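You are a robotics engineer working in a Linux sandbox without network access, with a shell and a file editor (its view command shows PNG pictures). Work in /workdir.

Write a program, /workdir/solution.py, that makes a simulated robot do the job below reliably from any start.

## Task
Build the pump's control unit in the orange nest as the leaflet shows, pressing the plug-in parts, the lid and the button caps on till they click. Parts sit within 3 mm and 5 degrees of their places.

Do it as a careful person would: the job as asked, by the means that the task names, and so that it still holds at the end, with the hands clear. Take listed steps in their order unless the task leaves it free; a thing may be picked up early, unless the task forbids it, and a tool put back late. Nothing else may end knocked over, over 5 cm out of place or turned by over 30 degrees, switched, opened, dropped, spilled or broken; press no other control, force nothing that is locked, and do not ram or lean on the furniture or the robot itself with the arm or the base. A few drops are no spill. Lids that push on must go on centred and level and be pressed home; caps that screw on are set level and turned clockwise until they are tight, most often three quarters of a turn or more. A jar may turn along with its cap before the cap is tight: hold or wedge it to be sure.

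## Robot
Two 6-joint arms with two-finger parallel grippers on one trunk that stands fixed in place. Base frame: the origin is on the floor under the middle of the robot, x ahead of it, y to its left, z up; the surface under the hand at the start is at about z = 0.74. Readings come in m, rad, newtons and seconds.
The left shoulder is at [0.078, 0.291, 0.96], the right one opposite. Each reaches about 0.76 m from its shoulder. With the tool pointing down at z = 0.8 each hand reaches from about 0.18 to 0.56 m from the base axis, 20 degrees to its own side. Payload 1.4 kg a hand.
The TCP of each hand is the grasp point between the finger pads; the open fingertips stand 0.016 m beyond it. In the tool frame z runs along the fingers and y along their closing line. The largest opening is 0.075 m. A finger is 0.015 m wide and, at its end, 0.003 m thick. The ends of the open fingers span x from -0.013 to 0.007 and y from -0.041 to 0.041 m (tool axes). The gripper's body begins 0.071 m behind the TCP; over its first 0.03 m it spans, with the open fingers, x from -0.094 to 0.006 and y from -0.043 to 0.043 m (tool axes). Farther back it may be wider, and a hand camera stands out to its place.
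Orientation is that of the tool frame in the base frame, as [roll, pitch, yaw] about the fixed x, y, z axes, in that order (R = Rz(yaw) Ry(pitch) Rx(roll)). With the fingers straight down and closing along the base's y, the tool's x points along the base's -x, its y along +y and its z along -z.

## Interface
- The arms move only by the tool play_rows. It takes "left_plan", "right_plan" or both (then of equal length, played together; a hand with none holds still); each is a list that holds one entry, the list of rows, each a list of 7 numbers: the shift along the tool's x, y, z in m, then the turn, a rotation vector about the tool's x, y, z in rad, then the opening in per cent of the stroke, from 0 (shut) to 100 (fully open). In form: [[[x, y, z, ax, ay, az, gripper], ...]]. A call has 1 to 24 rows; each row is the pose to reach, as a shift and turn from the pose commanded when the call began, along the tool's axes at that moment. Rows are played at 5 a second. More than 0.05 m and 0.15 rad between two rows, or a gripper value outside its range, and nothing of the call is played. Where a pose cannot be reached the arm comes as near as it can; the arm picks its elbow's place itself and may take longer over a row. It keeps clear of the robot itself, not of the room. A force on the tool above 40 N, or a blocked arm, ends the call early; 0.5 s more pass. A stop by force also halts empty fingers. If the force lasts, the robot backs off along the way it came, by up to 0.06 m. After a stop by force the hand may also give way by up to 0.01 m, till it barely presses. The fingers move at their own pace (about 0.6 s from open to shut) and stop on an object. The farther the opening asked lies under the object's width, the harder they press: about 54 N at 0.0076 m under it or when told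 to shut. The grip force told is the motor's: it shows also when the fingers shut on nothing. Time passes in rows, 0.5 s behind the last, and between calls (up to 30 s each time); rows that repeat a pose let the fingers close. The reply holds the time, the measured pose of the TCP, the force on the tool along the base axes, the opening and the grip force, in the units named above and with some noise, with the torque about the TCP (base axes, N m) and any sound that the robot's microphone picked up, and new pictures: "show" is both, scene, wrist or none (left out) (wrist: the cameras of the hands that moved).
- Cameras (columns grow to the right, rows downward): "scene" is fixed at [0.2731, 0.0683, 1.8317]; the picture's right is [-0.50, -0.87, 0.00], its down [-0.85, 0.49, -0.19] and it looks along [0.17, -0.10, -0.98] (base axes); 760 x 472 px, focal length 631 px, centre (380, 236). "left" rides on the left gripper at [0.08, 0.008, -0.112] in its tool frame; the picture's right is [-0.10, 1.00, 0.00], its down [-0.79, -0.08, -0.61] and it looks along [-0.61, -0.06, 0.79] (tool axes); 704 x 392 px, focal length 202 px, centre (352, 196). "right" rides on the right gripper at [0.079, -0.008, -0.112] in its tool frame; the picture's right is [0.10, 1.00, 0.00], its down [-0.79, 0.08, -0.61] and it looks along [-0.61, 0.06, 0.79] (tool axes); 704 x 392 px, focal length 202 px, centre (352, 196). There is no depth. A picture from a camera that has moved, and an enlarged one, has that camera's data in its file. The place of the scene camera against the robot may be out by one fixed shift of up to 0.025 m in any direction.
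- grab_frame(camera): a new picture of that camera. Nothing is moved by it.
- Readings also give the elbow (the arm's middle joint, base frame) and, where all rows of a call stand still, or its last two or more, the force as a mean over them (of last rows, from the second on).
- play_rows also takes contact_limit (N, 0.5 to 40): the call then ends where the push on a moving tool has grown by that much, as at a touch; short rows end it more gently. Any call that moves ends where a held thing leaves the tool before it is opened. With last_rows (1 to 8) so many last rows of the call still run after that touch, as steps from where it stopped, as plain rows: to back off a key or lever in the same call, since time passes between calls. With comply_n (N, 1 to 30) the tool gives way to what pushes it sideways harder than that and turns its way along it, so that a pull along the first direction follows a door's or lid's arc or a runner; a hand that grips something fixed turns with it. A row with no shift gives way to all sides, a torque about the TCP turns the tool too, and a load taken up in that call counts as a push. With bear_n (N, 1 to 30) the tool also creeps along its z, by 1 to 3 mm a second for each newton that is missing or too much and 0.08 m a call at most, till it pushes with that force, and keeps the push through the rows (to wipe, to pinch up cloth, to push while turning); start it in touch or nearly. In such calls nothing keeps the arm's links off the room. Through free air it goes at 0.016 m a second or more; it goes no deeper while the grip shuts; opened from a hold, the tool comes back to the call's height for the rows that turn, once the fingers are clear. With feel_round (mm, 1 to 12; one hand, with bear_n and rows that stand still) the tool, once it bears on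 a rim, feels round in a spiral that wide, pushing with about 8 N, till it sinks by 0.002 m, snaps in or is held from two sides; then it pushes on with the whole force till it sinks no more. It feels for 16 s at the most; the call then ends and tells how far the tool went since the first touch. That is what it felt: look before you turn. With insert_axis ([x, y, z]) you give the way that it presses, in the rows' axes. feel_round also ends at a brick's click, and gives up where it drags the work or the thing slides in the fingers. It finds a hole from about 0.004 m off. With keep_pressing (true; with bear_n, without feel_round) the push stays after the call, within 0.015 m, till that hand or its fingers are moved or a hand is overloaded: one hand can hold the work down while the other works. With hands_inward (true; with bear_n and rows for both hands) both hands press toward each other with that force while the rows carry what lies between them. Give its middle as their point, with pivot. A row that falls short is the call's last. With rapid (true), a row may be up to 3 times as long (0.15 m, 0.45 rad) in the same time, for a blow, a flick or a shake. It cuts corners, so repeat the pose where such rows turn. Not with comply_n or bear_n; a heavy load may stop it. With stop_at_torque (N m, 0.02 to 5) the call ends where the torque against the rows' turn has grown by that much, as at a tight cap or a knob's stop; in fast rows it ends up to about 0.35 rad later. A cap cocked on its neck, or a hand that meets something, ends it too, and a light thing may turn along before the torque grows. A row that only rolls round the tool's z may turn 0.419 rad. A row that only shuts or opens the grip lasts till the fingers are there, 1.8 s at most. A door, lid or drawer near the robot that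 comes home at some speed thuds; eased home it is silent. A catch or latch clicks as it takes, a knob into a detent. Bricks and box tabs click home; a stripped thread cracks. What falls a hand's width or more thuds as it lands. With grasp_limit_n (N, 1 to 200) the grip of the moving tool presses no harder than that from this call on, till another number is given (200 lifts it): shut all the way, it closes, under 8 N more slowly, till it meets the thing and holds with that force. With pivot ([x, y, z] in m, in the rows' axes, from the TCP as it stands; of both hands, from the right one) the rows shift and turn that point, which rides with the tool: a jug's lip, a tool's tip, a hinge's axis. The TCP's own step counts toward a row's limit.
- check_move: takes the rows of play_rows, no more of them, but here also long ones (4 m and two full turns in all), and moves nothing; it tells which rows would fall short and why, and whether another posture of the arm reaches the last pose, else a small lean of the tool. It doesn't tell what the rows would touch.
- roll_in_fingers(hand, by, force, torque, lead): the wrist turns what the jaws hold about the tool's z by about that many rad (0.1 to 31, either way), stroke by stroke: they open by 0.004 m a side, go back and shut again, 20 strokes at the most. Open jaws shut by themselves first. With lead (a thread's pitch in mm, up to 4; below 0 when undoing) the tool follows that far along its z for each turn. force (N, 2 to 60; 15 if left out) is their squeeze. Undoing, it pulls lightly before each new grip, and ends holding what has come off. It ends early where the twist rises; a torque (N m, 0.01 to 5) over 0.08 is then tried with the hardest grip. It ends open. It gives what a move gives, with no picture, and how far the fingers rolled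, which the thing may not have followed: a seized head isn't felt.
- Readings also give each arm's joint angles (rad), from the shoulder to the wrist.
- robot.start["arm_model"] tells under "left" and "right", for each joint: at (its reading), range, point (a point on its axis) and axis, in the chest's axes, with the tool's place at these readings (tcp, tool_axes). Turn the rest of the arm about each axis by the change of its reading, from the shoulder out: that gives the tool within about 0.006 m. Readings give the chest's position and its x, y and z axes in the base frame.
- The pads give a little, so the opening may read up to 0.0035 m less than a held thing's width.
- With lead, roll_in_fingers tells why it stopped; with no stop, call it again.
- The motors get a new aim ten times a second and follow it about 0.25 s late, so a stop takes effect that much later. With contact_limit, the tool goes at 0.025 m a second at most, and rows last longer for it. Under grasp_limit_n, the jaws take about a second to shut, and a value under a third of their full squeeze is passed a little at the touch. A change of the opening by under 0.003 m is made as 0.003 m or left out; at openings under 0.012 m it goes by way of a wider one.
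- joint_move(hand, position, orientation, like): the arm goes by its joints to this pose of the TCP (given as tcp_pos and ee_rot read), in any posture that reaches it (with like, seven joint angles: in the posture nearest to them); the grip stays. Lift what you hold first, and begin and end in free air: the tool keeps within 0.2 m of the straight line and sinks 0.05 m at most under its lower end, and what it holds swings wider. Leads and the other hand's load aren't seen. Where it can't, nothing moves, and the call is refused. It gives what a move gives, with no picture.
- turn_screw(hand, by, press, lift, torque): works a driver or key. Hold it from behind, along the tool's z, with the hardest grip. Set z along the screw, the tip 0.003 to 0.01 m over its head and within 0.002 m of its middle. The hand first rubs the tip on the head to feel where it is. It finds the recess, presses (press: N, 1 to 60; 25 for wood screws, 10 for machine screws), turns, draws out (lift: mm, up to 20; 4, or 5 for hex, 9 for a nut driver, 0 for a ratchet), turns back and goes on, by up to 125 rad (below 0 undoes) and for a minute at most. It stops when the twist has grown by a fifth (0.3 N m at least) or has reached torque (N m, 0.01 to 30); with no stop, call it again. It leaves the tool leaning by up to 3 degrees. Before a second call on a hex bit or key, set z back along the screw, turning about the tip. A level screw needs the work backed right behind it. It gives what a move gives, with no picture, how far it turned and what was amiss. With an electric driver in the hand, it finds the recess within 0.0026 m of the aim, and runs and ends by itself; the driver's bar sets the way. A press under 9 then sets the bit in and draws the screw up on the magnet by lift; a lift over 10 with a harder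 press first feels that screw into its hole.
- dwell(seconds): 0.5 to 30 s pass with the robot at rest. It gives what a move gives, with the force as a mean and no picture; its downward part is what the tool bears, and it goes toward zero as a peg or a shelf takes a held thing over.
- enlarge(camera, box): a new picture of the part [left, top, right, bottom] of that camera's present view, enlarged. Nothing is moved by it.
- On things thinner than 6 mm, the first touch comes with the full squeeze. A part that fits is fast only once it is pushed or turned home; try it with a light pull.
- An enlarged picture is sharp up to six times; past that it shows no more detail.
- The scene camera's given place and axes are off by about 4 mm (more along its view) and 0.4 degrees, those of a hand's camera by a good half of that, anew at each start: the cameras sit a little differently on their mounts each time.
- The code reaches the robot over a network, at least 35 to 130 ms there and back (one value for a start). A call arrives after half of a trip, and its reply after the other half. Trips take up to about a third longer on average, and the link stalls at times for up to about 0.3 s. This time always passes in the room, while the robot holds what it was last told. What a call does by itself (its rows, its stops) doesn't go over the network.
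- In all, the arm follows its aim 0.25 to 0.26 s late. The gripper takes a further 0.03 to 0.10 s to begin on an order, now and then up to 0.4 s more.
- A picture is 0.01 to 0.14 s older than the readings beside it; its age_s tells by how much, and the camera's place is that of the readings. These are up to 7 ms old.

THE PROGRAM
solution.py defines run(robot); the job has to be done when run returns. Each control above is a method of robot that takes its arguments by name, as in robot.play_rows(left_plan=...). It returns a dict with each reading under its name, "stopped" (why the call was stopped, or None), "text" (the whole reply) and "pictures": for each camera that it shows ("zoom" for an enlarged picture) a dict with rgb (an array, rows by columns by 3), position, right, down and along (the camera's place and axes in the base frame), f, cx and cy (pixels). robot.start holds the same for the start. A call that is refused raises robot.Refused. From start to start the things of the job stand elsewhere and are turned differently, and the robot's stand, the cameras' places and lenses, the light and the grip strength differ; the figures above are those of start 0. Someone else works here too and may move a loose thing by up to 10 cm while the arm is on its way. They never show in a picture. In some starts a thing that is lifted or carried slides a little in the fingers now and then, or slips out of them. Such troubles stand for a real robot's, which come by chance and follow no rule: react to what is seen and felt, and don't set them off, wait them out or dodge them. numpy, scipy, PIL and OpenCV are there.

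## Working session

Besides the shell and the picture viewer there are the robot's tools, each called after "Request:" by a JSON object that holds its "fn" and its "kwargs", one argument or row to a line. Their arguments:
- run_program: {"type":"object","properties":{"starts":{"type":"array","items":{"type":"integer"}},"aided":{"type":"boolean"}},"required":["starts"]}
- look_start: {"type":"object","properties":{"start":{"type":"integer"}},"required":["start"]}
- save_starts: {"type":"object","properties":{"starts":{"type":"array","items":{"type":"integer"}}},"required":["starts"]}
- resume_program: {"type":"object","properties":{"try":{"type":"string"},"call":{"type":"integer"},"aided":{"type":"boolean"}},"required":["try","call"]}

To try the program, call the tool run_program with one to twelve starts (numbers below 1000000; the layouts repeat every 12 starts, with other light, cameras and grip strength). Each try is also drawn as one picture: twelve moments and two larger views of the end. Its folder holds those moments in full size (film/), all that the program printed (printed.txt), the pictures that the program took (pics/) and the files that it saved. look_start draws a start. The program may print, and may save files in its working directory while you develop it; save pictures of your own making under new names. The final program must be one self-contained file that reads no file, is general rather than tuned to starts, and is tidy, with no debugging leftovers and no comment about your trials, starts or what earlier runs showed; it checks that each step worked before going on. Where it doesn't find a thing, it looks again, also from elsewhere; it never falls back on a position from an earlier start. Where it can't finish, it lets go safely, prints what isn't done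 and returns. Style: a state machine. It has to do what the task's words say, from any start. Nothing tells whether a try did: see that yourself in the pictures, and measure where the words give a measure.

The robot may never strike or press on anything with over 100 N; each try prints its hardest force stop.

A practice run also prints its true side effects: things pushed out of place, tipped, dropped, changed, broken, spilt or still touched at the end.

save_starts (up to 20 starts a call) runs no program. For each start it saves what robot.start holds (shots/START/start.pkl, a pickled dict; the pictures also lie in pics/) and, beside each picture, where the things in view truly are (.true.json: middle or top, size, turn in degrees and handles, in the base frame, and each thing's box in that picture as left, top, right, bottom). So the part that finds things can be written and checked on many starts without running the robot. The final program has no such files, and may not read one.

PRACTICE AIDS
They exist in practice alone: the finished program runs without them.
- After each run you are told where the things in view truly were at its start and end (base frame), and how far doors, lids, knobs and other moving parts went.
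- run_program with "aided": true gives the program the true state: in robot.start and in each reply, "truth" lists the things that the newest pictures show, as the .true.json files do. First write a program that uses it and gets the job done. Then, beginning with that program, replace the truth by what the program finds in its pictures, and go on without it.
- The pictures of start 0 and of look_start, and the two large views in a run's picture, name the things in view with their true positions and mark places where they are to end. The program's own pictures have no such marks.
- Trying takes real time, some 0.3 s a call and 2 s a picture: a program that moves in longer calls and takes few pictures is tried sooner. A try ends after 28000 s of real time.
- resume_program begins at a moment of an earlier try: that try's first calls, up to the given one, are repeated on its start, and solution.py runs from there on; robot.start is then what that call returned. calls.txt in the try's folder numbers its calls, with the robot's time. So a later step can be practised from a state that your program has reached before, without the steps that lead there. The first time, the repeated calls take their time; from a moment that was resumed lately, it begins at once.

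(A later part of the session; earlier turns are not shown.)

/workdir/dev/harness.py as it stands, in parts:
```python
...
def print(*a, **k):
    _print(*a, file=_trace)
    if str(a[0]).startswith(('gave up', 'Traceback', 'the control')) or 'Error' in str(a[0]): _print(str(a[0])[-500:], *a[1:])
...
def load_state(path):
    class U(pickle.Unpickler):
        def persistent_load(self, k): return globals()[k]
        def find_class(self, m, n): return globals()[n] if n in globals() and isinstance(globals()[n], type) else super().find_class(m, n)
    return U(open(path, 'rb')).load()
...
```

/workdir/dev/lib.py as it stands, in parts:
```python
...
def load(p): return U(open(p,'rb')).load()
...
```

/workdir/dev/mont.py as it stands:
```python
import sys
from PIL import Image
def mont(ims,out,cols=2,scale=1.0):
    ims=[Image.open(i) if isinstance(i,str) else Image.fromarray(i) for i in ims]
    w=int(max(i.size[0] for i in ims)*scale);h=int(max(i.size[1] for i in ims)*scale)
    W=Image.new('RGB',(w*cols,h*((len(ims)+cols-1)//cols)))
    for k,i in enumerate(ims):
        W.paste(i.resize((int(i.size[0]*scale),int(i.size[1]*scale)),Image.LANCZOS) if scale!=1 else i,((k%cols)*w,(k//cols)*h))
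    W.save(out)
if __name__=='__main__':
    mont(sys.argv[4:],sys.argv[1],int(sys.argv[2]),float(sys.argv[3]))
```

Request:
{"fn": "run_program", "kwargs": {
  "starts": [15,14,18,20],
  "aided": true
}}

```text
start 15: the program ran to its end; ended at 3184 s after 1594 calls; force stops 0; side effects: none; picture: runs/022_start15/film.png
truly, at the start (base frame, m): black case middle [0.29, 0.307, 0.75], turned -119.0 degrees; heat sink middle [0.477, 0.483, 0.756], turned 155.0 degrees; circuit board middle [0.569, 0.283, 0.754], turned 19.0 degrees; capacitor middle [0.632, -0.285, 0.75], turned -42.0 degrees; relay middle [0.475, -0.034, 0.746], turned 90.0 degrees; fuse carrier middle [0.438, -0.117, 0.746], turned 101.0 degrees; number display middle [0.35, -0.125, 0.749], turned -70.0 degrees; blue lid middle [0.608, -0.159, 0.763], turned -88.0 degrees; red button cap middle [0.405, 0.037, 0.746], turned -48.0 degrees; yellow button cap middle [0.467, -0.226, 0.746], turned -51.0 degrees; white button cap middle [0.591, -0.411, 0.746], turned -83.0 degrees; white button cap middle [0.518, -0.258, 0.746], turned 23.0 degrees
truly, at the end (base frame, m): black case middle [0.521, 0.1, 0.758], turned -90.0 degrees; heat sink middle [0.52, 0.152, 0.768], turned 90.0 degrees; circuit board middle [0.521, 0.09, 0.771], turned -90.0 degrees; capacitor middle [0.494, 0.057, 0.774], turned -155.0 degrees; relay middle [0.205, -0.003, 0.752], turned 145.0 degrees; fuse carrier middle [0.407, 0.372, 0.752], turned 6.0 degrees; number display middle [0.376, 0.345, 0.759], turned 114.0 degrees; blue lid middle [0.608, -0.159, 0.763], turned -88.0 degrees; red button cap middle [0.405, 0.037, 0.746], turned -48.0 degrees; yellow button cap middle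 [0.467, -0.226, 0.746], turned -51.0 degrees; white button cap middle [0.591, -0.411, 0.746], turned -83.0 degrees; white button cap middle [0.518, -0.258, 0.746], turned 23.0 degrees
gave up: too many plans for the relay
gave up: too many plans for the fuse carrier
gave up: too many plans for the display

start 14: the program ran to its end; ended at 2158 s after 1082 calls; force stops 0; side effects: cu capacitor is still touched; picture: runs/022_start14/film.png
truly, at the start (base frame, m): black case middle [0.371, 0.178, 0.75], turned 32.0 degrees; heat sink middle [0.604, 0.142, 0.756], turned 25.0 degrees; circuit board middle [0.568, 0.247, 0.754], turned -165.0 degrees; capacitor middle [0.306, -0.282, 0.75], turned 76.0 degrees; relay middle [0.361, -0.397, 0.746], turned 145.0 degrees; fuse carrier middle [0.439, -0.438, 0.746], turned -12.0 degrees; number display middle [0.239, -0.108, 0.749], turned -114.0 degrees; blue lid middle [0.584, -0.218, 0.763], turned 105.0 degrees; red button cap middle [0.607, -0.456, 0.746], turned -14.0 degrees; yellow button cap middle [0.456, -0.261, 0.746], turned 115.0 degrees; white button cap middle [0.262, -0.201, 0.746], turned -171.0 degrees; white button cap middle [0.342, -0.138, 0.746], turned 176.0 degrees
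truly, at the end (base frame, m): black case middle [0.52, 0.0, 0.758], turned -90.0 degrees; heat sink middle [0.52, 0.053, 0.768], turned 90.0 degrees; circuit board middle [0.521, -0.01, 0.771], turned -90.0 degrees; capacitor middle [0.501, -0.041, 0.781], turned 83.0 degrees; relay middle [0.361, -0.397, 0.746], turned 145.0 degrees; fuse carrier middle [0.439, -0.438, 0.746], turned -12.0 degrees; number display middle [0.239, -0.108, 0.749], turned -114.0 degrees; blue lid middle [0.529, -0.255, 0.763], turned 105.0 degrees; red button cap middle [0.607, -0.456, 0.746], turned -14.0 degrees; yellow button cap middle [0.456, -0.261, 0.746], turned 115.0 degrees; white button cap middle [0.262, -0.201, 0.746], turned -171.0 degrees; white button cap middle [0.342, -0.138, 0.746], turned 176.0 degrees; leaflet middle [0.775, 0.034, 0.873], turned -90.0 degrees
 ~~~~~~~~~^^^^^^^^^^^^^^^^^^^^^^^^^^^^^^^^^^^^^^^^^^^^^^^^^^^^^^^^^^^^^^^
  File "solution.py", line 919, in play
    reply = self.robot.play_rows(**{self.hand + '_plan': [plan]}, **options)
  File "solution.py", line 1964, in call
    r = f(**kw)
           ~~~~~~~~~~~~^^
Refused: row 1 steps farther than a row can; nothing moved

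start 18: the program ran to its end; ended at 3043 s after 1611 calls; force stops 2, the hardest at 46 N; side effects: none; picture: runs/022_start18/film.png
truly, at the start (base frame, m): black case middle [0.389, 0.128, 0.75], turned -90.0 degrees; heat sink middle [0.636, 0.168, 0.756], turned -37.0 degrees; circuit board middle [0.417, 0.311, 0.754], turned 92.0 degrees; capacitor middle [0.4, -0.212, 0.75], turned 158.0 degrees; relay middle [0.272, -0.147, 0.746], turned -78.0 degrees; fuse carrier middle [0.314, -0.298, 0.746], turned -95.0 degrees; number display middle [0.371, -0.062, 0.749], turned 85.0 degrees; blue lid middle [0.567, -0.269, 0.763], turned -41.0 degrees; red button cap middle [0.639, -0.076, 0.746], turned 81.0 degrees; yellow button cap middle [0.413, -0.424, 0.746], turned -145.0 degrees; white button cap middle [0.533, -0.387, 0.746], turned -179.0 degrees; white button cap middle [0.597, -0.456, 0.746], turned 150.0 degrees
truly, at the end (base frame, m): black case middle [0.665, -0.111, 0.757], turned 0.0 degrees; heat sink middle [0.367, -0.084, 0.747], turned -4.0 degrees; circuit board middle [0.674, -0.11, 0.771], turned 0.0 degrees; capacitor middle [0.493, -0.513, 0.755], turned -4.0 degrees; relay middle [0.272, -0.149, 0.746], turned -76.0 degrees; fuse carrier middle [0.299, -0.316, 0.746], turned -97.0 degrees; number display middle [0.322, -0.066, 0.749], turned 90.0 degrees; blue lid middle [0.548, -0.322, 0.763], turned -7.0 degrees; yellow button cap middle [0.413, -0.424, 0.746], turned -145.0 degrees; white button cap middle [0.533, -0.39, 0.746], turned -179.0 degrees; white button cap middle [0.597, -0.456, 0.746], turned 150.0 degrees
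gave up: too many attempts for the capacitor
gave up: too many surveys for the relay
gave up: too many surveys for the fuse carrier

start 20: the program ran to its end; ended at 4345 s after 2288 calls; force stops 1, the hardest at 40 N; side effects: none; picture: runs/022_start20/film.png
truly, at the start (base frame, m): black case middle [0.412, 0.295, 0.75], turned -25.0 degrees; heat sink middle [0.537, 0.438, 0.756], turned 140.0 degrees; circuit board middle [0.661, 0.224, 0.754], turned 15.0 degrees; capacitor middle [0.397, -0.113, 0.75], turned 143.0 degrees; relay middle [0.399, -0.023, 0.746], turned 44.0 degrees; fuse carrier middle [0.371, -0.247, 0.746], turned 122.0 degrees; number display middle [0.69, -0.335, 0.749], turned 149.0 degrees; blue lid middle [0.595, -0.152, 0.763], turned 173.0 degrees; red button cap middle [0.454, -0.352, 0.746], turned 93.0 degrees; yellow button cap middle [0.537, -0.407, 0.746], turned 90.0 degrees; white button cap middle [0.319, -0.23, 0.746], turned 63.0 degrees; white button cap middle [0.46, -0.09, 0.746], turned -110.0 degrees
truly, at the end (base frame, m): black case middle [0.57, 0.05, 0.758], turned -90.0 degrees; relay middle [0.464, 0.4, 0.752], turned 177.0 degrees; number display middle [0.598, 0.052, 0.776], turned -91.0 degrees; blue lid middle [0.579, 0.05, 0.785], turned -90.0 degrees; red button cap middle [0.55, 0.095, 0.804], turned 167.0 degrees; yellow button cap middle [0.462, -0.42, 0.746], turned -67.0 degrees; white button cap middle [0.458, -0.401, 0.746], turned -140.0 degrees; white button cap middle [0.46, -0.09, 0.746], turned -110.0 degrees
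gave up: too many attempts for the relay
gave up: too many fetches for the yellow cap
gave up: too many fetches for the first white cap
```

```bash
cd /workdir; grep -v '^      fit\|^      >\|choose' runs/022_start15/trace.txt | cut -c1-170 | sed -n 1,150p | awk '{printf "%s%s", $0, (/^\[/ ? " " : "\n")}' | cut -c1-420
```

```text
[0 0s 0r] prepare  [2 3s 2r] calibrate         left [ 0.08 -2.33  0.92  3.91  1.42 -2.  ] [-1.25 -2.17 -0.53 -0.84  1.51  1.25]
       right [ 0.14 -2.29  0.53  4.25 -1.   -2.1 ] [-0.11  1.91  2.03 -1.49  0.69  0.44]
       nest [520.26 100.4  748.4 ] -89.8 14 rms [0.38 0.31 0.53] [0.18 0.21 0.14]
[52 117s 107r] survey  [66 144s 134r] look heat sink [68 153s 142r] look capacitor [72 164s 149r] look relay [74 167s 153r] look fuse carrier [76 170s 156r] look display [78 173s 160r] look red cap [80 176s 164r] look yellow cap [82 179s 166r] look first white cap [84 181s 169r] look second white cap [86 184s 187r] plan case       left w=3 [329 274 771] tilt -10 q [  9  26 127  30 -10  54] -> SEAT [571  92 779] tilt 
[86 184s 189r] pick case [96 217s 209r] carry case move interrupted: stopped in row 10 (left hand): the held thing left the tool; the commanded pose is now the measured one
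[98 221s 214r] recover case [98 221s 214r] carry case [100 223s 217r] align case    off [ -8.51 -18.76   1.03] [-6.29  2.25  0.11] gap 48.3
   off [-0.57 -1.38  0.01] [-0.3  -0.18  0.11] gap 2.9
   off [-0.37  0.01  0.  ] [-0.05 -0.12  0.06] gap 3.7
[106 231s 226r] insert case    lowered [-3.21 -3.85 -1.25] [-1.2   0.17  0.24] False
   5 N [ -8.74  -6.41 -14.23] [-1.69  1.74  0.23] False
   seen [ -6.59  -7.11 -13.18] [-1.67  1.64  0.09]
[109 236s 230r] press case [113 243s 234r] check case case: check [ 0.07 -0.71  1.9 ] [-1.22  0.33 -0.07] 0.12 False
[115 245s 237r] lost case [117 247s 240r] look case [122 256s 255r] look case [122 256s 255r] survey case [135 277s 282r] look heat sink [138 293s 298r] look capacitor [142 306s 306r] look relay [144 309s 310r] look fuse carrier [146 312s 313r] look display [148 315s 316r] look red cap [150 317s 319r] look yellow cap [152 320s 323r] look first white cap [154 324s 327r] look second white cap [156 327s 334r] plan case 
[156 327s 334r] pick case [160 340s 344r] lost case [162 342s 348r] plan case       left w=3 [445 215 784] tilt 1 q [-18  34 106  36  -3 -94] -> SEAT [470  94 777] tilt 0 q [-32  53  73  50  -1 -56]
[162 342s 348r] pick case [170 357s 363r] carry case [173 361s 369r] align case    off [ -8.12 -18.06   0.61] [-8.06 -0.74  0.2 ] gap 41.4
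   off [-1.53 -3.89  0.  ] [-0.09  0.14  0.06] gap 3.3
   off [0.98 2.18 0.  ] [-1.71 -0.31 -0.05] gap 1.9
   off [-1.52  0.49  0.  ] [ 0.03 -0.26  0.06] gap 4.6
[196 402s 421r] insert case    lowered [-2.41  0.71  7.07] [ 0.12 -0.13  0.1 ] False
   5 N [-0.96 -1.31 -0.1 ] [-0.49 -0.66  0.08] False
   seen [ 0.03 -0.64  1.13] [-0.   -0.27 -0.  ]
[199 406s 425r] press case [203 413s 431r] check case case: check [-0.1  -0.62  0.5 ] [ 0.18 -0.13 -0.03] 0.66 False
[205 415s 433r] plan heat sink       left w=60 [473 483 778] tilt 0 q [ 21  54  71  51  -2 -45] -> SEAT [519 154 790] tilt 0 q [-23  56  64  56  -1 -65]
[205 415s 433r] pick heat sink [214 433s 449r] carry heat sink [217 438s 457r] align heat sink    off [ -6.26 -15.92   0.76] [-6.    2.1   0.58] gap 47.4
   off [-0.39 -1.02 -0.  ] [-0.04 -0.54 -0.43] gap 4.9
   off [-0.41  0.3   0.  ] [-0.43 -0.21  0.22] gap 5.7
[229 459s 483r] insert heat sink    lowered [-1.39 -1.28 -0.78] [-0.89 -0.13  0.15] False
   5 N [ 1.46 -1.59 -1.26] [-0.91 -0.23 -0.07] False
   seen [ 0.03 -0.38 -0.02] [-0.77  0.23  0.06]
[232 463s 488r] press heat sink [236 470s 493r] check heat sink heat sink: check [ 0.18  0.23 -0.24] [-0.06 -0.34  0.19] 0.76 False
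[238 472s 495r] plan board       left w=20 [564 275 761] tilt 10 q [-2 61 61 45  2 23] -> SEAT [512  96 777] tilt 10 q [-26  57  65  50 -10 -61]
[238 472s 495r] pick board [248 493s 509r] lost board [250 497s 513r] look board [252 500s 517r] plan board       left w=20 [543 370 761] tilt 10 q [ 9 57 68 40 -1  7] -> SEAT [512  96 777] tilt 10 q [-26  57  65  50 -10 -61]
[252 500s 517r] pick board [260 517s 530r] carry board [263 523s 538r] align board    off [ -8.27 -15.42   0.64] [-5.12  2.12  0.18] gap 41.7
   off [-0.36  0.16  0.  ] [-0.19  0.33  0.07] gap 5.0
[276 546s 563r] insert board    lowered [ 0.46 -0.99  2.48] [-0.42  0.44 -0.17] False
   5 N [-1.17 -0.56  0.45] [-0.44  0.29 -0.03] False
   seen [-0.34 -0.49  0.83] [-0.48  0.26 -0.09]
[279 550s 568r] press board [283 558s 575r] check board board: check [-0.39 -0.51  0.23] [ 0.02 -0.27  0.02] 0.51 False
[285 560s 577r] plan capacitor       right w=20 [ 615 -272  757] tilt 45 q [ 10  54  83   7 -33 -40] -> bench up=1.0 [306 -13 774] tilt -45 q [ 31  61  81  60  39 -50]
[285 560s 578r] pick capacitor [302 597s 603r] carry capacitor [305 604s 609r] set_down capacitor [312 617s 617r] plan capacitor       left w=20 [307  -8 771] tilt 0 q [-60  37 104  35  -1 -89] -> SEAT [491  56 789] tilt 0 q [-25  60  57  59  -1  72]
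[312 617s 618r] pick capacitor [323 641s 634r] carry capacitor [327 650s 644r] align capacitor    off [-6.4  14.65  0.58] [4.85 1.14 0.02] gap 44.3
   off [-0.39  1.2  -0.01] [-0.4  -0.08  0.  ] gap 3.0
   off [-0.09  0.31  0.  ] [ 0.01 -0.24  0.  ] gap 4.6
[341 674s 674r] insert capacitor    lowered [1.56 0.1  4.14] [-0.06 -0.23  0.21] False
   5 N [1.37 0.38 3.48] [ 0.02 -0.39  0.1 ] False
   seen [-1.29  0.06  6.95] [-0.04  1.14  0.  ]
[346 682s 684r] align capacitor    off [-0.84  5.31 -0.01] [1.5  0.04 0.  ] gap 4.2
   off [1.09 1.13 0.01] [0.04 0.23 0.  ] gap 4.5
   off [ 0.33 -0.12  0.  ] [-0.01  0.13  0.01] gap 3.5
[367 720s 727r] insert capacitor    lowered [-1.23  0.66  4.18] [ 0.08  0.2  -0.13] False
   5 N [-1.23  0.52  3.72] [ 0.18  0.02 -0.2 ] False
   seen [-1.15  0.17  6.35] [ 0.14  1.23 -0.  ]
[372 729s 739r] align capacitor    off [0.09 5.72 0.01] [1.74 0.44 0.  ] gap 4.3
   off [0.27 1.18 0.01] [-0.08 -0.23  0.  ] gap 3.4
   off [-0.03 -0.55  0.  ] [0.09 0.1  0.01] gap 3.9
[386 752s 767r] insert capacitor    lowered [-0.07 -0.33  4.6 ] [-0.07  0.17 -0.07] False
   5 N [ 1.94 -1.12  3.39] [-0.11  0.09  0.15] False
   seen [-0.48 -0.05  5.04] [-0.58  0.78  0.  ]
[391 760s 779r] align capacitor    off [0.56 5.71 0.01] [1.28 0.19 0.  ] gap 1.6
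   off [ 2.47 -0.1   0.01] [-0.12 -0.11  0.  ] gap 5.2
   off [-0.64  0.9  -0.  ] [0.44 0.11 0.  ] gap 3.8
   off [0.12 0.01 0.  ] [0.53 0.13 0.  ] gap 4.4
[421 814s 842r] insert capacitor    lowered [ 1.27 -1.06  3.56] [0.6  0.27 0.2 ] False
   5 N [ 2.24 -1.13  3.33] [0.62 0.03 0.2 ] False
   seen [-0.95  0.11  5.9 ] [ 0.42  1.44 -0.01]
[426 822s 853r] align capacitor    off [ 2.31  3.77 -0.02] [ 1.72 -0.41  0.01] gap 1.5
   off [ 2.78 -2.37  0.03] [0.14 0.25 0.01] gap 5.0
   off [ 0.84 -0.24  0.  ] [-0.21  0.06  0.  ] gap 2.9
   off [-1.11  0.63 -0.01] [-0.11  0.24  0.01] gap 3.5
   off [-0.62  0.46 -0.01] [-0.13  0.31  0.01] gap 2.9
[456 866s 910r] insert capacitor    lowered [ 0.48 -0.03  2.93] [-0.19  0.04  0.32] False
```

```bash
cd /workdir
cat > dev/tr.sh <<'EOF'
#!/bin/bash
# tr.sh RUN from to [exclude-pattern]
awk -v a=${2:-0} -v b=${3:-99999} '/^\[/{c=substr($1,2)+0} c>=a&&c<=b' /workdir/runs/$1/trace.txt | grep -v "${4:-^      fit\|^      >}" | grep -v 'choose' | sed -E 's/^\[([0-9]+) [0-9]+s [0-9]+r\] ([a-z_]+).*/\n\1 \2/; s/ +/ /g; s/\[ /[/g; s/ \]/]/g; s/([0-9]\.[0-9])[0-9]/\1/g; s/ False//; s/; the commanded pose is now the measured one//' | tr '\n' '|' | sed -E 's/\|\|/\n/g; s/\| /; /g' | awk '{ if (length($0)<22) printf "%s, ", $0; else print }' | cut -c1-${W:-330}
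EOF
chmod +x dev/tr.sh; dev/tr.sh 022_start15 456 900
```

```text
|456 insert; lowered [0.4 -0.0 2.9] [-0.1 0.0 0.3]; 5 N [0.8 0.0 2.2] [-0.5 -0.1 -2.8]; seen [-0.6 0.0 5.2] [-0.8 1.1 0.0]
461 align; off [0.8 1.7 -0.0] [-0.6 -0.3 -0.] gap 0.1; off [-0.4 0.4 -0.0] [-0.0 0.1 0.0] gap 4.3; off [1.2 -0.9 0.0] [0.1 -0.1 0.0] gap 4.5; off [0.2 -0.4 0.0] [-0.4 -0.6 0.] gap 2.4
474 insert; lowered [2.4 -0.1 1.5] [0.3 -0.8 0.0]; 5 N [2.9 -0.5 0.9] [0.2 -0.9 0.0]; seen [1.2 -0.1 2.8] [0.5 -1.1 0.0]
477 press; pressed 10; pressed 15 True
483 check|capacitor: check [0.1 -0.1 -0.9] [0.5 -0.6 -0.0] 0.7 True
485 plan; right w=24 [476 -37 758] tilt -0 q [37 66 53 57 1 55] -> bench up=0.0 [366 -300 758] tilt -0 q [0 32 118 27 1 2]
485 pick, 502 carry, 505 set_down, 512 plan; right w=22 [370 -303 761] tilt -40 q [-26 47 113 37 36 -55] -> bench up=1.0 [365 287 756] tilt 50 q [63 70 57 -1 7 7]
512 pick, 521 carry, 525 replan; right w=22 [370 -301 760] tilt -39 q [-26 46 114 36 36 -56] -> bench up=0.0 [370 -302 760] tilt -39 q [-26 46 114 37 36 -56]
525 carry, 528 set_down, 535 plan; right w=22 [368 -304 761] tilt -40 q [-27 47 113 38 36 -55] -> bench up=1.0 [365 287 756] tilt 50 q [63 70 57 -1 7 7]
535 pick, 543 carry, 547 set_down, 554 plan; left w=13 [372 298 769] tilt -5 q [-3 35 111 36 0 -15] -> SEAT [487 113 788] tilt -5 q [-17 45 87 43 -6 109]
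554 pick, 579 lost, 581 look, 583 look_for_top, 587 plan; left w=13 [356 273 769] tilt -5 q [-7 33 115 34 0 -12] -> SEAT [487 113 788] tilt -5 q [-17 45 87 43 -6 109]
587 pick, 599 lost, 601 look, 603 look_for_top, 607 plan; left w=13 [343 250 769] tilt -5 q [-12 31 117 33 -1 -8] -> SEAT [487 113 788] tilt -5 q [-17 45 87 43 -6 109]
607 pick, 627 lost, 629 look, 631 look_for_top, 635 plan; left w=13 [329 227 769] tilt -5 q [-17 30 120 32 -1 -5] -> SEAT [487 113 788] tilt -5 q [-17 45 87 43 -6 109]
635 pick, 650 lost, 652 look, 654 look_for_top, 659 plan; left w=13 [315 205 769] tilt -5 q [-22 29 121 32 -1 -1] -> SEAT [487 113 788] tilt -5 q [-17 45 87 43 -6 109]
659 pick, 680 lost, 682 look, 684 plan; left w=13 [301 181 769] tilt -5 q [-27 28 122 31 -1 3] -> SEAT [487 113 788] tilt -5 q [-17 45 87 43 -6 109]
684 pick, 704 lost, 706 look, 708 plan; left w=13 [289 159 769] tilt -5 q [-32 29 122 31 -2 6] -> SEAT [487 113 788] tilt -5 q [-17 45 87 43 -6 109]
708 pick, 729 lost, 731 look, 733 plan; left w=13 [276 136 769] tilt -5 q [-37 29 121 32 -2 9] -> SEAT [487 113 788] tilt -5 q [-17 45 87 43 -6 109]
733 pick, 751 lost, 753 look, 755 look_for_top, 759 plan; left w=13 [263 111 769] tilt -5 q [-42 30 120 32 -2 14] -> SEAT [487 113 788] tilt -5 q [-17 45 87 43 -6 109]
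759 pick, 775 lost, 777 look, 779 plan; left w=13 [252 89 769] tilt -5 q [-47 31 118 33 -3 18] -> SEAT [487 113 788] tilt -5 q [-17 45 87 43 -6 109]
779 pick, 795 lost, 797 look, 799 plan; left w=13 [240 66 769] tilt -5 q [-51 33 115 34 -3 21] -> SEAT [487 113 788] tilt -5 q [-17 45 87 43 -6 109]
799 pick, 812 lost, 814 look, 816 plan; left w=13 [228 40 769] tilt -5 q [-55 35 111 35 -3 24] -> SEAT [487 113 788] tilt -5 q [-17 45 87 43 -6 109]
816 pick, 827 lost, 829 look, 831 plan; left w=13 [216 17 769] tilt -5 q [-59 37 107 37 -4 27] -> SEAT [487 113 788] tilt -5 q [-17 45 87 43 -6 109]
831 pick, 846 lost, 848 look, 850 plan|gave up: too many plans for the relay|not done (too many plans for the relay): relay, fuse carrier, display, lid, red cap, yellow cap, first white cap, second white cap
852 plan; left w=24 [429 -120 757] tilt 50 q [-60 62 69 24 45 63] -> bench up=1.0 [370 311 761] tilt -40 q [28 48 110 40 -36 57]
852 pick, 874 lost, 876 look, 878 plan; left w=24 [453 -104 757] tilt 50 q [-56 60 73 17 43 57] -> bench up=1.0 [370 311 761] tilt -40 q [28 48 110 40 -36 57]
878 pick, 891 carry, 894 set_down|, 
```

```bash
cd /workdir; cat > dev/lg.py <<'EOF'
import sys,pickle,numpy as np
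np.set_printoptions(precision=1,suppress=True,linewidth=200)
log,truth=pickle.load(open(f'/workdir/runs/{sys.argv[1]}/log.pkl','rb'))
a,b=int(sys.argv[2]),int(sys.argv[3]);name=sys.argv[4] if len(sys.argv)>4 else None
for n,what,kw,r in log:
    if not a<=n<=b: continue
    h='left' if 'left_plan' in kw or kw.get('camera')=='left' or kw.get('hand')=='left' else 'right'
    s=f'{n} {what[:4]} {h[0]}'
    if what=='play_rows':
        rows=kw[h+'_plan'][0]
        s+=f' n={len(rows)} g={rows[-1][6]*.75:.0f} {np.array(r[h+"_tcp_pos"])*1000} F{np.array(r[h+"_contact_force"]).round().astype(int)} w={r[h+"_gripper_width"]*1000:.1f} {(r["stopped"] or "")[:60]}'
    for t in r.get('truth',[]) or []:
        if name and name in t['name']: s+=f' | {np.array(t["centre"])*1000} yaw {t["yaw"]} tilt {t.get("tilt")}'
    print(s)
EOF
python3 dev/lg.py 022_start15 547 590 relay
```

```text
547 enla r | [372. 296. 820.] yaw 160.0 tilt 0
548 play r n=8 g=0 [358.8 298.1 779. ] F[0 0 0] w=20.7  | [373. 296. 757.] yaw 160.0 tilt 1
549 play r n=7 g=0 [357.  298.5 777.5] F[-1 -2  0] w=20.7  | [370. 297. 756.] yaw 160.0 tilt 1
550 play r n=7 g=0 [358.  297.1 773.8] F[ 0 -1  2] w=20.7  | [370. 296. 752.] yaw 160.0 tilt 1
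551 play r n=4 g=0 [358.5 296.9 774.3] F[-1  0  1] w=20.7  | [370. 296. 752.] yaw 160.0 tilt 1
552 play r n=4 g=37 [358.6 296.8 774.5] F[ 0 -1  0] w=37.1  | [370. 296. 752.] yaw 160.0 tilt 0
553 play r n=8 g=37 [359.9 294.7 794.8] F[1 2 0] w=37.1  | [370. 296. 752.] yaw 160.0 tilt 0
554 play r n=7 g=37 [361.5 293.5 835. ] F[ 0  0 -1] w=37.1  | [370. 296. 752.] yaw 160.0 tilt 0
555 play r n=8 g=37 [364.  292.8 884.7] F[ 0  1 -1] w=37.1  | [370. 296. 752.] yaw 160.0 tilt 0
556 play r n=24 g=37 [ 334.5 -432.  1039.5] F[0 0 0] w=37.1  | [370. 296. 752.] yaw 160.0 tilt 0
557 play r n=3 g=37 [ 297.6 -442.8 1044. ] F[0 0 0] w=37.1  | [370. 296. 752.] yaw 160.0 tilt 0
558 play l n=12 g=75 [390.4 302.5 821.3] F[0 0 0] w=75.1  | [370. 296. 752.] yaw 160.0 tilt 0
559 enla l | [370. 296. 752.] yaw 160.0 tilt 0
560 play l n=7 g=28 [381.6 303.1 783.2] F[1 0 1] w=28.2  | [370. 296. 752.] yaw 160.0 tilt 0
561 play l n=7 g=28 [382.1 304.3 783.6] F[-1  0  0] w=28.2  | [370. 296. 752.] yaw 160.0 tilt 0
562 play l n=7 g=28 [381.8 300.8 783.3] F[0 0 0] w=28.2  | [370. 296. 752.] yaw 160.0 tilt 0
563 play l n=7 g=28 [378.  300.3 784.5] F[1 0 0] w=28.2  | [370. 296. 752.] yaw 160.0 tilt 0
564 play l n=14 g=28 [372.  298.8 761.6] F[1 1 0] w=28.2  | [362. 277. 752.] yaw 158.0 tilt 0
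565 play l n=7 g=28 [372.5 298.7 766. ] F[ 2 -1  0] w=28.2  | [361. 277. 752.] yaw 158.0 tilt 0
566 play l n=7 g=28 [369.1 297.4 766.4] F[0 0 0] w=28.2  | [360. 276. 752.] yaw 159.0 tilt 0
567 play l n=7 g=28 [370.  297.1 767.8] F[ 0 -1  0] w=28.2  | [360. 276. 752.] yaw 159.0 tilt 0
568 play l n=7 g=28 [367.8 296.5 765. ] F[ 0  0 -1] w=28.2  | [359. 274. 752.] yaw 159.0 tilt 0
569 play l n=7 g=28 [368.6 295.2 767. ] F[1 0 0] w=28.2  | [359. 274. 752.] yaw 159.0 tilt 0
570 play l n=7 g=28 [368.6 296.3 766. ] F[0 0 1] w=28.2  | [359. 274. 752.] yaw 159.0 tilt 0
571 play l n=7 g=28 [368.1 296.3 767.3] F[0 0 0] w=28.2  | [359. 273. 752.] yaw 159.0 tilt 0
572 play l n=7 g=28 [367.9 296.1 767.3] F[-1  0  0] w=28.2  | [359. 273. 752.] yaw 159.0 tilt 0
573 play l n=7 g=28 [368.7 295.5 766.8] F[-1 -1  0] w=28.2  | [359. 273. 752.] yaw 159.0 tilt 0
574 play l n=7 g=28 [368.5 295.8 768. ] F[ 0 -1 -1] w=28.2  | [359. 273. 752.] yaw 159.0 tilt 0
575 play l n=7 g=28 [368.2 295.6 766.8] F[0 1 0] w=28.2  | [359. 273. 752.] yaw 159.0 tilt 0
576 play l n=7 g=28 [370.5 295.6 768.9] F[0 0 0] w=28.2  | [359. 273. 752.] yaw 159.0 tilt 0
577 play l n=4 g=0 [370.6 295.5 769. ] F[ 0  0 -1] w=0.0  | [359. 273. 752.] yaw 159.0 tilt 0
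578 play l n=4 g=28 [370.6 295.6 768.9] F[0 0 0] w=27.9  | [359. 273. 752.] yaw 159.0 tilt 0
579 play l n=10 g=28 [380.6 295.6 826.8] F[ 0 -1  0] w=27.9  | [359. 273. 752.] yaw 159.0 tilt 0
580 play l n=13 g=75 [352.2 272.4 967.7] F[ 2 -1  0] w=74.8  | [359. 273. 752.] yaw 159.0 tilt 0
581 grab l | [359. 273. 752.] yaw 159.0 tilt 0
582 play l n=10 g=75 [380.  295.  848.8] F[0 0 0] w=74.8  | [359. 273. 752.] yaw 159.0 tilt 0
583 enla l | [359. 273. 752.] yaw 159.0 tilt 0
584 play l n=9 g=75 [351.5 238.  827.1] F[0 0 0] w=74.8  | [359. 273. 752.] yaw 159.0 tilt 0
585 enla l | [359. 273. 752.] yaw 159.0 tilt 0
586 play l n=6 g=75 [355.4 236.3 827. ] F[1 0 0] w=74.8  | [359. 273. 752.] yaw 159.0 tilt 0
587 enla l | [359. 273. 752.] yaw 159.0 tilt 0
588 play l n=12 g=75 [357.  275.2 821.8] F[1 0 0] w=74.8  | [359. 273. 752.] yaw 159.0 tilt 0
589 enla l | [359. 273. 752.] yaw 159.0 tilt 0
590 play l n=8 g=28 [351.  274.3 780.7] F[ 0  1 -2] w=27.9  | [359. 273. 752.] yaw 159.0 tilt 0
```

```bash
cd /workdir; ls runs/022_start15 | grep -v '^fit\|^state\|^wide' ; ls runs/022_start15/film | head -20; ls runs/022_start15/pics | sed -n 1,3p;  ls runs/022_start15/pics | grep '^05[5-9]'; cd dev; python3 lib.py 022_start15 559 589; python3 - <<'EOF'
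import pickle,numpy as np
np.set_printoptions(precision=4,suppress=True,linewidth=200)
log,truth=pickle.load(open('/workdir/runs/022_start15/log.pkl','rb'))
for n,what,kw,r in log:
    if n==564: print(np.array(kw['left_plan'][0]),r['left_ee_rot'])
    if n==563: print(r['left_ee_rot'])
EOF
```

```text
calls.txt
film
film.png
log.pkl
pics
printed.txt
solution.py
trace.txt
00_0s.png
01_83s.png
02_153s.png
03_327s.png
04_505s.png
05_860s.png
06_1066s.png
07_1459s.png
08_1797s.png
09_2454s.png
10_2866s.png
11_3184s.png
000_left.json
000_left.png
000_right.json
058_zoom.json
058_zoom.png
[3.138, -0.031, 2.824]
[[-0.0006  0.0024  0.0007  0.      0.0007  0.0015 37.3333]
 [-0.0018  0.0072  0.002   0.0001  0.0022  0.0046 37.3333]
 [-0.0033  0.0145  0.004   0.0003  0.0043  0.0092 37.3333]
 [-0.0047  0.0218  0.0061  0.0006  0.0065  0.0137 37.3333]
 [-0.0059  0.0291  0.0082  0.0009  0.0086  0.0183 37.3333]
 [-0.0065  0.0354  0.0108  0.0015  0.0106  0.0223 37.3333]
 [-0.003   0.0326  0.017   0.0032  0.012   0.0225 37.3333]
 [-0.0012  0.0264  0.0196  0.0037  0.0123  0.0192 37.3333]
 [ 0.      0.0189  0.0206  0.0037  0.0121  0.0143 37.3333]
 [ 0.0014  0.0113  0.0215  0.0037  0.012   0.0093 37.3333]
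 [ 0.003   0.0038  0.0225  0.0038  0.0118  0.0044 37.3333]
 [ 0.0042 -0.0011  0.0231  0.0038  0.0117  0.0011 37.3333]
 [ 0.0048 -0.0036  0.0234  0.0038  0.0116 -0.0006 37.3333]
 [ 0.0048 -0.0036  0.0234  0.0038  0.0116 -0.0006 37.3333]] [3.141, -0.049, 2.82]
```

```bash
cd /workdir/dev; sed -n 1,40p lib.py | head -40; cat > t26.py <<'EOF'
from lib import *
np.set_printoptions(precision=1,suppress=True,linewidth=200)
run=sys.argv[1]
for f in sorted(glob.glob(f'/workdir/runs/{run}/state_*.pkl'))[::int(sys.argv[2])][:22]:
    job=load_state(f)[0];print(f[-8:-4],*[np.degrees(a.bias) for a in job.arms])
EOF
python3 t26.py 022_start15 9
```

```text
import sys,pickle,glob,os
sys.path.insert(0,'/workdir');sys.path.insert(0,'/workdir/dev')
import core
from core import *
from mont import mont
np.set_printoptions(precision=2,suppress=True,linewidth=200)
class U(pickle.Unpickler):
    def persistent_load(self,k): return getattr(core,k)
    def find_class(self,m,n):
        o=getattr(core,n,None)
        return o if isinstance(o,type) and o.__module__=='core' else super().find_class(m,n)
def load(p): return U(open(p,'rb')).load()
def fl(p): return Picture(p.rgb.astype(np.float32),p.T,p.f,*p.centre)
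def rundir(r): return glob.glob(f'/workdir/runs/{r}*')[0] if '_' not in r else '/workdir/runs/'+r
def fitfile(r,c): return glob.glob(f'{rundir(r)}/fit_{int(c):04d}_*.pkl')[0]
def draw(im,pic,group,T,others,col=(0,255,0),n=110):
    e=Edges(group,T,pic,others,measure(group)[1]/n)
    for u in e.uv: cv2.circle(im,(int(u[0]*8-4),int(u[1]*8-4)),6,col,-1,cv2.LINE_AA,3)
    return im
def u8(pic): return np.ascontiguousarray(np.clip(pic.rgb,0,255).astype('uint8'))
def overlay(path,raw=False):
    pic,fs=load(path);im=u8(pic);best={}
    for f in fs:
        k=(f[7],f[0][-1][0][0].colour)
        if k not in best or f[6][1]>=best[k][6][1]: best[k]=f
    txt=os.path.basename(path)[4:-4]
    for (k,f),c in zip(best.items(),[(0,255,0),(255,0,255),(0,255,255),(255,255,0)]*3):
        if not raw: draw(im,pic,f[0],f[6][0],f[2],c)
        txt+=f' {k[0]}={f[6][1]:.2f}'
    cv2.putText(im,txt,(4,14),0,0.45,(255,255,255),1,cv2.LINE_AA)
    return im
if __name__=='__main__':
    # lib.py RUN CALL[r] ...
    ims=[]
    r=sys.argv[1]
    for a in sys.argv[2:]:
        if '_' in a: r=a;continue
        if a[0]=='w': ims.append(u8(load(f'{rundir(r)}/wide_{int(a[1:]):04d}.pkl')[0]))
        else: ims.append(overlay(fitfile(r,a.rstrip('r')),a.endswith('r')))
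    mont(ims,'/workdir/v/o.png',2 if len(ims)<=6 else 3,1.0 if len(ims)<=6 else 0.8)Traceback (most recent call last):
  File "/workdir/dev/t26.py", line 5, in <module>
    job=load_state(f)[0];print(f[-8:-4],*[np.degrees(a.bias) for a in job.arms])
        ^^^^^^^^^^
NameError: name 'load_state' is not defined
```

```bash
cd /workdir/dev; sed -i 's/load_state/load/' t26.py; python3 t26.py 022_start15 9; python3 t26.py 022_start20 40;  cd ..; dev/tr.sh 022_start14 1030 2000 | tail -12
```

```text
0000 [0. 0. 0. 0. 0. 0.] [0. 0. 0. 0. 0. 0.]
0080 [0. 0. 0. 0. 0. 0.] [0. 0. 0. 0. 0. 0.]
0113 [ 0.  -0.1  0.  -0.  -0.   0. ] [0. 0. 0. 0. 0. 0.]
0148 [ 0.  -0.1  0.  -0.  -0.   0. ] [0. 0. 0. 0. 0. 0.]
0196 [ 0.  -0.3 -0.2 -0.3  0.5 -0.1] [0. 0. 0. 0. 0. 0.]
0238 [-0.  -0.1  0.1 -0.1  0.1 -0. ] [0. 0. 0. 0. 0. 0.]
0285 [-0.  -0.3  0.2 -0.   0.1  0.1] [0. 0. 0. 0. 0. 0.]
0372 [ 0.  -0.   0.2 -0.2  0.   0.1] [ 0.3 -0.3  0.6 -0.5  0.2 -0.1]
0483 [-4.1 -0.1  0.   0.1  0.4  5.4] [ 0.3 -0.3  0.6 -0.5  0.2 -0.1]
0543 [-4.1 -0.1  0.   0.1  0.4  5.4] [ 0.1 -1.   1.  -0.1  0.3  0.4]
0603 [-5.8 -3.   4.  -1.2 -0.2  7.1] [ 0.2 -1.   1.  -0.3  0.2  0.2]
0659 [-6.5 -1.7  2.2 -0.4 -0.3  7.9] [ 0.2 -1.   1.  -0.3  0.2  0.2]
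0733 [-6.6  0.3 -1.2  0.8 -0.2  8. ] [ 0.2 -1.   1.  -0.3  0.2  0.2]
0797 [-5.8  1.9 -4.1  1.8 -0.   7. ] [ 0.2 -1.   1.  -0.3  0.2  0.2]
0848 [-4.7  3.6 -7.3  3.2  0.   5.9] [ 0.2 -1.   1.  -0.3  0.2  0.2]
0910 [-3.1 -5.6 10.8 -8.5 -1.5  5.3] [ 0.2 -1.   1.  -0.3  0.2  0.2]
0981 [ -5.1  -6.2  10.7 -11.5   0.4   9.1] [ 0.2 -1.   1.  -0.3  0.2  0.2]
1042 [-6.4 -3.9  5.3 -2.1  2.4  7.2] [ 0.2 -1.   1.  -0.3  0.2  0.2]
1119 [-5.5  1.9 -3.8  5.6 -2.6  7. ] [ 0.2 -1.   1.  -0.3  0.2  0.2]
1184 [-5.4 -0.9  0.4  2.4 -3.3  6.5] [ 0.2 -1.   1.  -0.3  0.2  0.2]
1271 [ -3.7  -4.4 -18.8  13.5   2.9   4.7] [ 0.2 -1.   1.  -0.3  0.2  0.2]
1348 [ -3.4 -11.   12.1  -6.3   2.6   5.3] [ 0.2 -1.   1.  -0.3  0.2  0.2]
0000 [0. 0. 0. 0. 0. 0.] [0. 0. 0. 0. 0. 0.]
0237 [-0.1  0.1  0.  -0.7 -0.2  0.1] [ 0. -0.  0.  0. -0. -0.]
0524 [-0.  -0.3 -0.3  0.  -0.1  0.2] [ 0.  -0.1  0.  -0.  -0.1 -0.1]
1180 [-0.2  0.   0.2 -0.1 -0.   0.2] [ 0.  -0.1  0.  -0.  -0.1 -0.1]
1597 [-0.1 -0.  -1.   2.4  0.6 -0.3] [-0.  -0.1  0.1 -1.8 -0.1 -0.1]
2001 [-3.3 -0.7 -0.7  2.1  1.   4.6] [-0.1 -1.2  0.5 -0.9 -0.4 -0.2]
2284 [ -2.7   8.1 -16.5  11.   -0.7   3.9] [-0.1 -0.9  0.7 -1.   0.7 -0.4]
```

```bash
cd /workdir; cat runs/022_start*/trace.txt | grep '^      >' | sed -E 's/^ +> [0-9]+ //; s/[0-9]+(\.[0-9]+)?/N/g; s/left|right/H/g' | cut -c1-260 | sort | uniq -c | sort -rn | head -14; grep '^      >' runs/022_start15/trace.txt | head -8 | cut -c1-260; cd dev; cat > t26.py <<'EOF'
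from lib import *
np.set_printoptions(precision=1,suppress=True,linewidth=200)
run=sys.argv[1]
for f in sorted(glob.glob(f'/workdir/runs/{run}/state_*.pkl')):
    if int(sys.argv[2])<=int(f[-8:-4])<=int(sys.argv[3]): job=load(f)[0];print(f[-8:-4],*[np.degrees(a.bias) for a in job.arms])
EOF
python3 t26.py 022_start15 372 485
```

```text
      8 stopped in row N (H hand): the arm was blocked (hand on something outside); the commanded pose is now the measured one
      6 the H forearm leant on something, up to N N | stopped in row N (H hand): the arm was blocked (forearm on the robot's body); the commanded pose is now the measured one
      6 the H forearm leant on something, up to N N
      5 heard: snap
      3 stopped in row N (H hand): the held thing H the tool; the commanded pose is now the measured one
      3 stopped in row N (H hand): the force on the tool passed its limit at N N (the readings are from after the stop); the commanded pose is now the measured one
      2 stopped in row N (H hand): the arm was blocked; the commanded pose is now the measured one
      1 the H forearm leant on something, up to N N | stopped in row N (H hand): the arm was blocked; the commanded pose is now the measured one
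      > 98 stopped in row 10 (left hand): the held thing left the tool; the commanded pose is now the measured one
      > 479 heard: snap
0372 [ 0.  -0.   0.2 -0.2  0.   0.1] [ 0.3 -0.3  0.6 -0.5  0.2 -0.1]
0386 [-0.  -0.   0.2 -0.1  0.   0. ] [ 0.3 -0.3  0.6 -0.5  0.2 -0.1]
0391 [-0.  -0.   0.2 -0.1  0.   0. ] [ 0.3 -0.3  0.6 -0.5  0.2 -0.1]
0421 [-0.1  0.1  0.   0.  -0.   0.1] [ 0.3 -0.3  0.6 -0.5  0.2 -0.1]
0426 [-0.1  0.1  0.   0.  -0.   0.1] [ 0.3 -0.3  0.6 -0.5  0.2 -0.1]
0456 [-4.1 -0.1  0.   0.1  0.5  5.5] [ 0.3 -0.3  0.6 -0.5  0.2 -0.1]
0461 [-4.1 -0.1  0.   0.1  0.5  5.5] [ 0.3 -0.3  0.6 -0.5  0.2 -0.1]
0474 [-4.1 -0.1  0.   0.1  0.4  5.4] [ 0.3 -0.3  0.6 -0.5  0.2 -0.1]
0477 [-4.1 -0.1  0.   0.1  0.4  5.4] [ 0.3 -0.3  0.6 -0.5  0.2 -0.1]
0483 [-4.1 -0.1  0.   0.1  0.4  5.4] [ 0.3 -0.3  0.6 -0.5  0.2 -0.1]
0485 [-4.1 -0.1  0.   0.1  0.4  5.4] [ 0.3 -0.3  0.6 -0.5  0.2 -0.1]
```

```bash
cd /workdir; cat > dev/t27.py <<'EOF'
import sys,pickle,numpy as np
np.set_printoptions(precision=1,suppress=True,linewidth=200)
log,truth=pickle.load(open(f'/workdir/runs/{sys.argv[1]}/log.pkl','rb'))
for n,what,kw,r in log:
    if int(sys.argv[2])<=n<=int(sys.argv[3]) and what=='play_rows':
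        h='left' if 'left_plan' in kw else 'right';rows=np.array(kw[h+'_plan'][0])
        print(n,len(rows),rows[-1,:3]*1000,np.degrees(rows[-1,3:6]),np.degrees(r[h+'_joint angles']),np.array(r[h+'_tcp_pos'])*1000,np.array(r[h+'_contact_force']).round())
EOF
python3 dev/t27.py 022_start15 426 456; grep -h forearm runs/022_start*/trace.txt | cut -c1-100 | head -3; grep -c forearm runs/022_start*/trace.txt
```

```text
426 6 [  2.6  -2.8 -18.9] [0.6 0.6 0.1] [ 24.8  51.8   0.   70.7  55.5  87.9 116.7] [489.9  51.3 804.3] [-1.  1. -0.]
428 5 [-0.6  0.3  6.1] [ 1.1  0.1 -0.2] [ 24.9  51.    0.   72.8  52.8  87.9 116.8] [491.5  50.3 802.8] [ 1. -0. -1.]
429 7 [ 0.6 -1.5 -3.6] [ 0.   0.4 -1.5] [ 24.7  50.9   0.   72.8  52.8  87.9 117.2] [492.3  51.6 803.2] [-0. -0. -1.]
430 7 [ 0.6 -0.3 -0.8] [ 0.   0.  -0.9] [ 24.3  50.9   0.   72.8  52.8  87.9 117.2] [494.   54.6 803. ] [-1.  1. -1.]
431 7 [ 1.7  0.3 -0.8] [ 0.1  0.1 -0.3] [ 24.   50.7   0.   72.8  52.8  87.8 117.5] [495.7  56.1 804.9] [ 0. -0. -0.]
432 7 [ 2.4  1.2 -0.1] [ 0.2 -0.2  0. ] [ 23.8  50.7   0.   72.8  52.8  87.8 117.5] [496.7  57.8 804.9] [ 0. -0. -1.]
433 7 [ 2.8  1.3 -0.6] [ 0.1 -0.1  0.1] [ 23.6  50.7   0.   72.9  52.8  88.  117.5] [497.6  59.8 804.9] [-0.  0. -1.]
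434 7 [ 3.3  1.7 -0.7] [-0.1  0.2 -0.3] [ 23.7  50.7   0.   72.8  52.8  88.  117.5] [497.2  59.  805.5] [ 0.  0. -0.]
435 7 [ 3.2  1.5 -0.7] [ 0.   0.1 -0.2] [ 23.7  50.6   0.   72.8  52.8  87.7 117.5] [496.9  57.9 805.9] [-0. -0. -1.]
436 7 [ 3.2  1.6 -0.7] [ 0.2 -0.1  0.1] [ 24.   50.6   0.   72.7  52.9  87.7 117.4] [496.   56.3 805.9] [ 0. -0. -0.]
437 7 [ 2.4  1.  -0.7] [ 0.1 -0.1 -0.3] [ 23.8  50.6   0.   72.7  52.8  88.  117.4] [497.4  57.7 806.1] [-0.  0. -0.]
438 7 [ 2.8  1.4 -0.6] [0.  0.3 0.5] [ 23.8  50.6   0.   72.4  52.9  88.  117.3] [499.   57.  808.1] [ 0. -2.  0.]
439 7 [ 0.1  5.2 10.7] [-1.  -0.6  1.7] [ 24.1  50.7   0.   72.4  52.8  88.  116. ] [496.7  55.2 806.9] [ 0. -1.  0.]
440 7 [ 3.1 -0.6 -5.6] [0.6 0.4 0.3] [ 24.4  50.7   0.   72.4  52.9  88.  116.1] [495.   52.7 807.4] [-1.  0.  0.]
441 7 [ 1.1  0.3 -0.8] [ 0.   0.  -0.6] [ 24.6  50.6   0.   72.2  53.   88.  116.7] [495.4  51.5 808.1] [-1.  0.  0.]
442 7 [-0.8  2.5  6.5] [-0.7 -0.5  0.3] [ 24.6  50.7   0.   72.2  52.8  88.  116.6] [495.6  50.8 807.4] [-0. -0. -0.]
444 7 [2.  1.6 0.9] [0.  0.1 1.3] [ 24.9  50.8   0.   72.5  52.5  88.  115.4] [493.3  48.9 806. ] [ 1. -1. -0.]
445 7 [ 1.3 -1.6 -5.4] [0.6 0.6 0.3] [ 24.8  50.7   0.   72.5  52.5  87.8 115.1] [493.5  49.2 806.5] [-1. -0.  0.]
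446 7 [ 0.5 -0.1 -0.8] [ 0.3 -0.3  0. ] [ 25.1  50.7   0.   72.5  52.6  88.4 115.4] [492.7  48.  806.2] [-0. -1. -1.]
448 7 [ 1.   0.4 -0.5] [-0.  -0.1 -0.2] [ 25.2  50.7   0.   72.4  52.7  88.4 115.7] [492.9  47.5 806.7] [ 1. -0. -1.]
449 7 [ 0.3 -0.2 -0.8] [0.  0.2 0.1] [ 25.2  50.7   0.   72.4  52.6  88.1 115.4] [492.3  46.9 807.1] [-1. -0. -0.]
451 7 [-1.1 -0.1  0.8] [-0.2 -0.  -0.1] [ 25.1  50.7   0.   72.3  52.6  88.1 115.4] [492.8  47.2 807.3] [ 1. -0.  0.]
452 7 [ 0.2 -0.3 -0.8] [ 0.3 -0.1  0.7] [ 25.1  50.7   0.   72.5  52.3  88.4 114.9] [493.5  47.4 806.7] [ 0. -0.  1.]
453 7 [ 0.4  0.  -0.7] [0.4 0.  1.7] [ 25.1  50.7   0.   72.5  52.2  88.3 113.2] [492.6  47.3 807. ] [ 1. -1. -1.]
454 7 [-0.  -0.3 -0.7] [0.1 0.  0.4] [ 25.   50.7   0.   72.6  51.9  88.5 112.7] [492.9  48.1 806.1] [-1. -0. -0.]
455 7 [-0.3 -0.7 -1.1] [-0.5  0.2 -3.5] [ 25.1  50.6   0.   72.6  52.5  88.1 115.9] [492.8  47.8 806.8] [ 1.  0. -0.]
      > 1391 the left forearm leant on something, up to 25 N | stopped in row 17 (left hand): the ar
      > 1392 the left forearm leant on something, up to 9 N
      > 1393 the left forearm leant on something, up to 26 N | stopped in row 7 (left hand): the arm
runs/022_start14/trace.txt:0
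runs/022_start15/trace.txt:0
runs/022_start18/trace.txt:19
runs/022_start20/trace.txt:0
```

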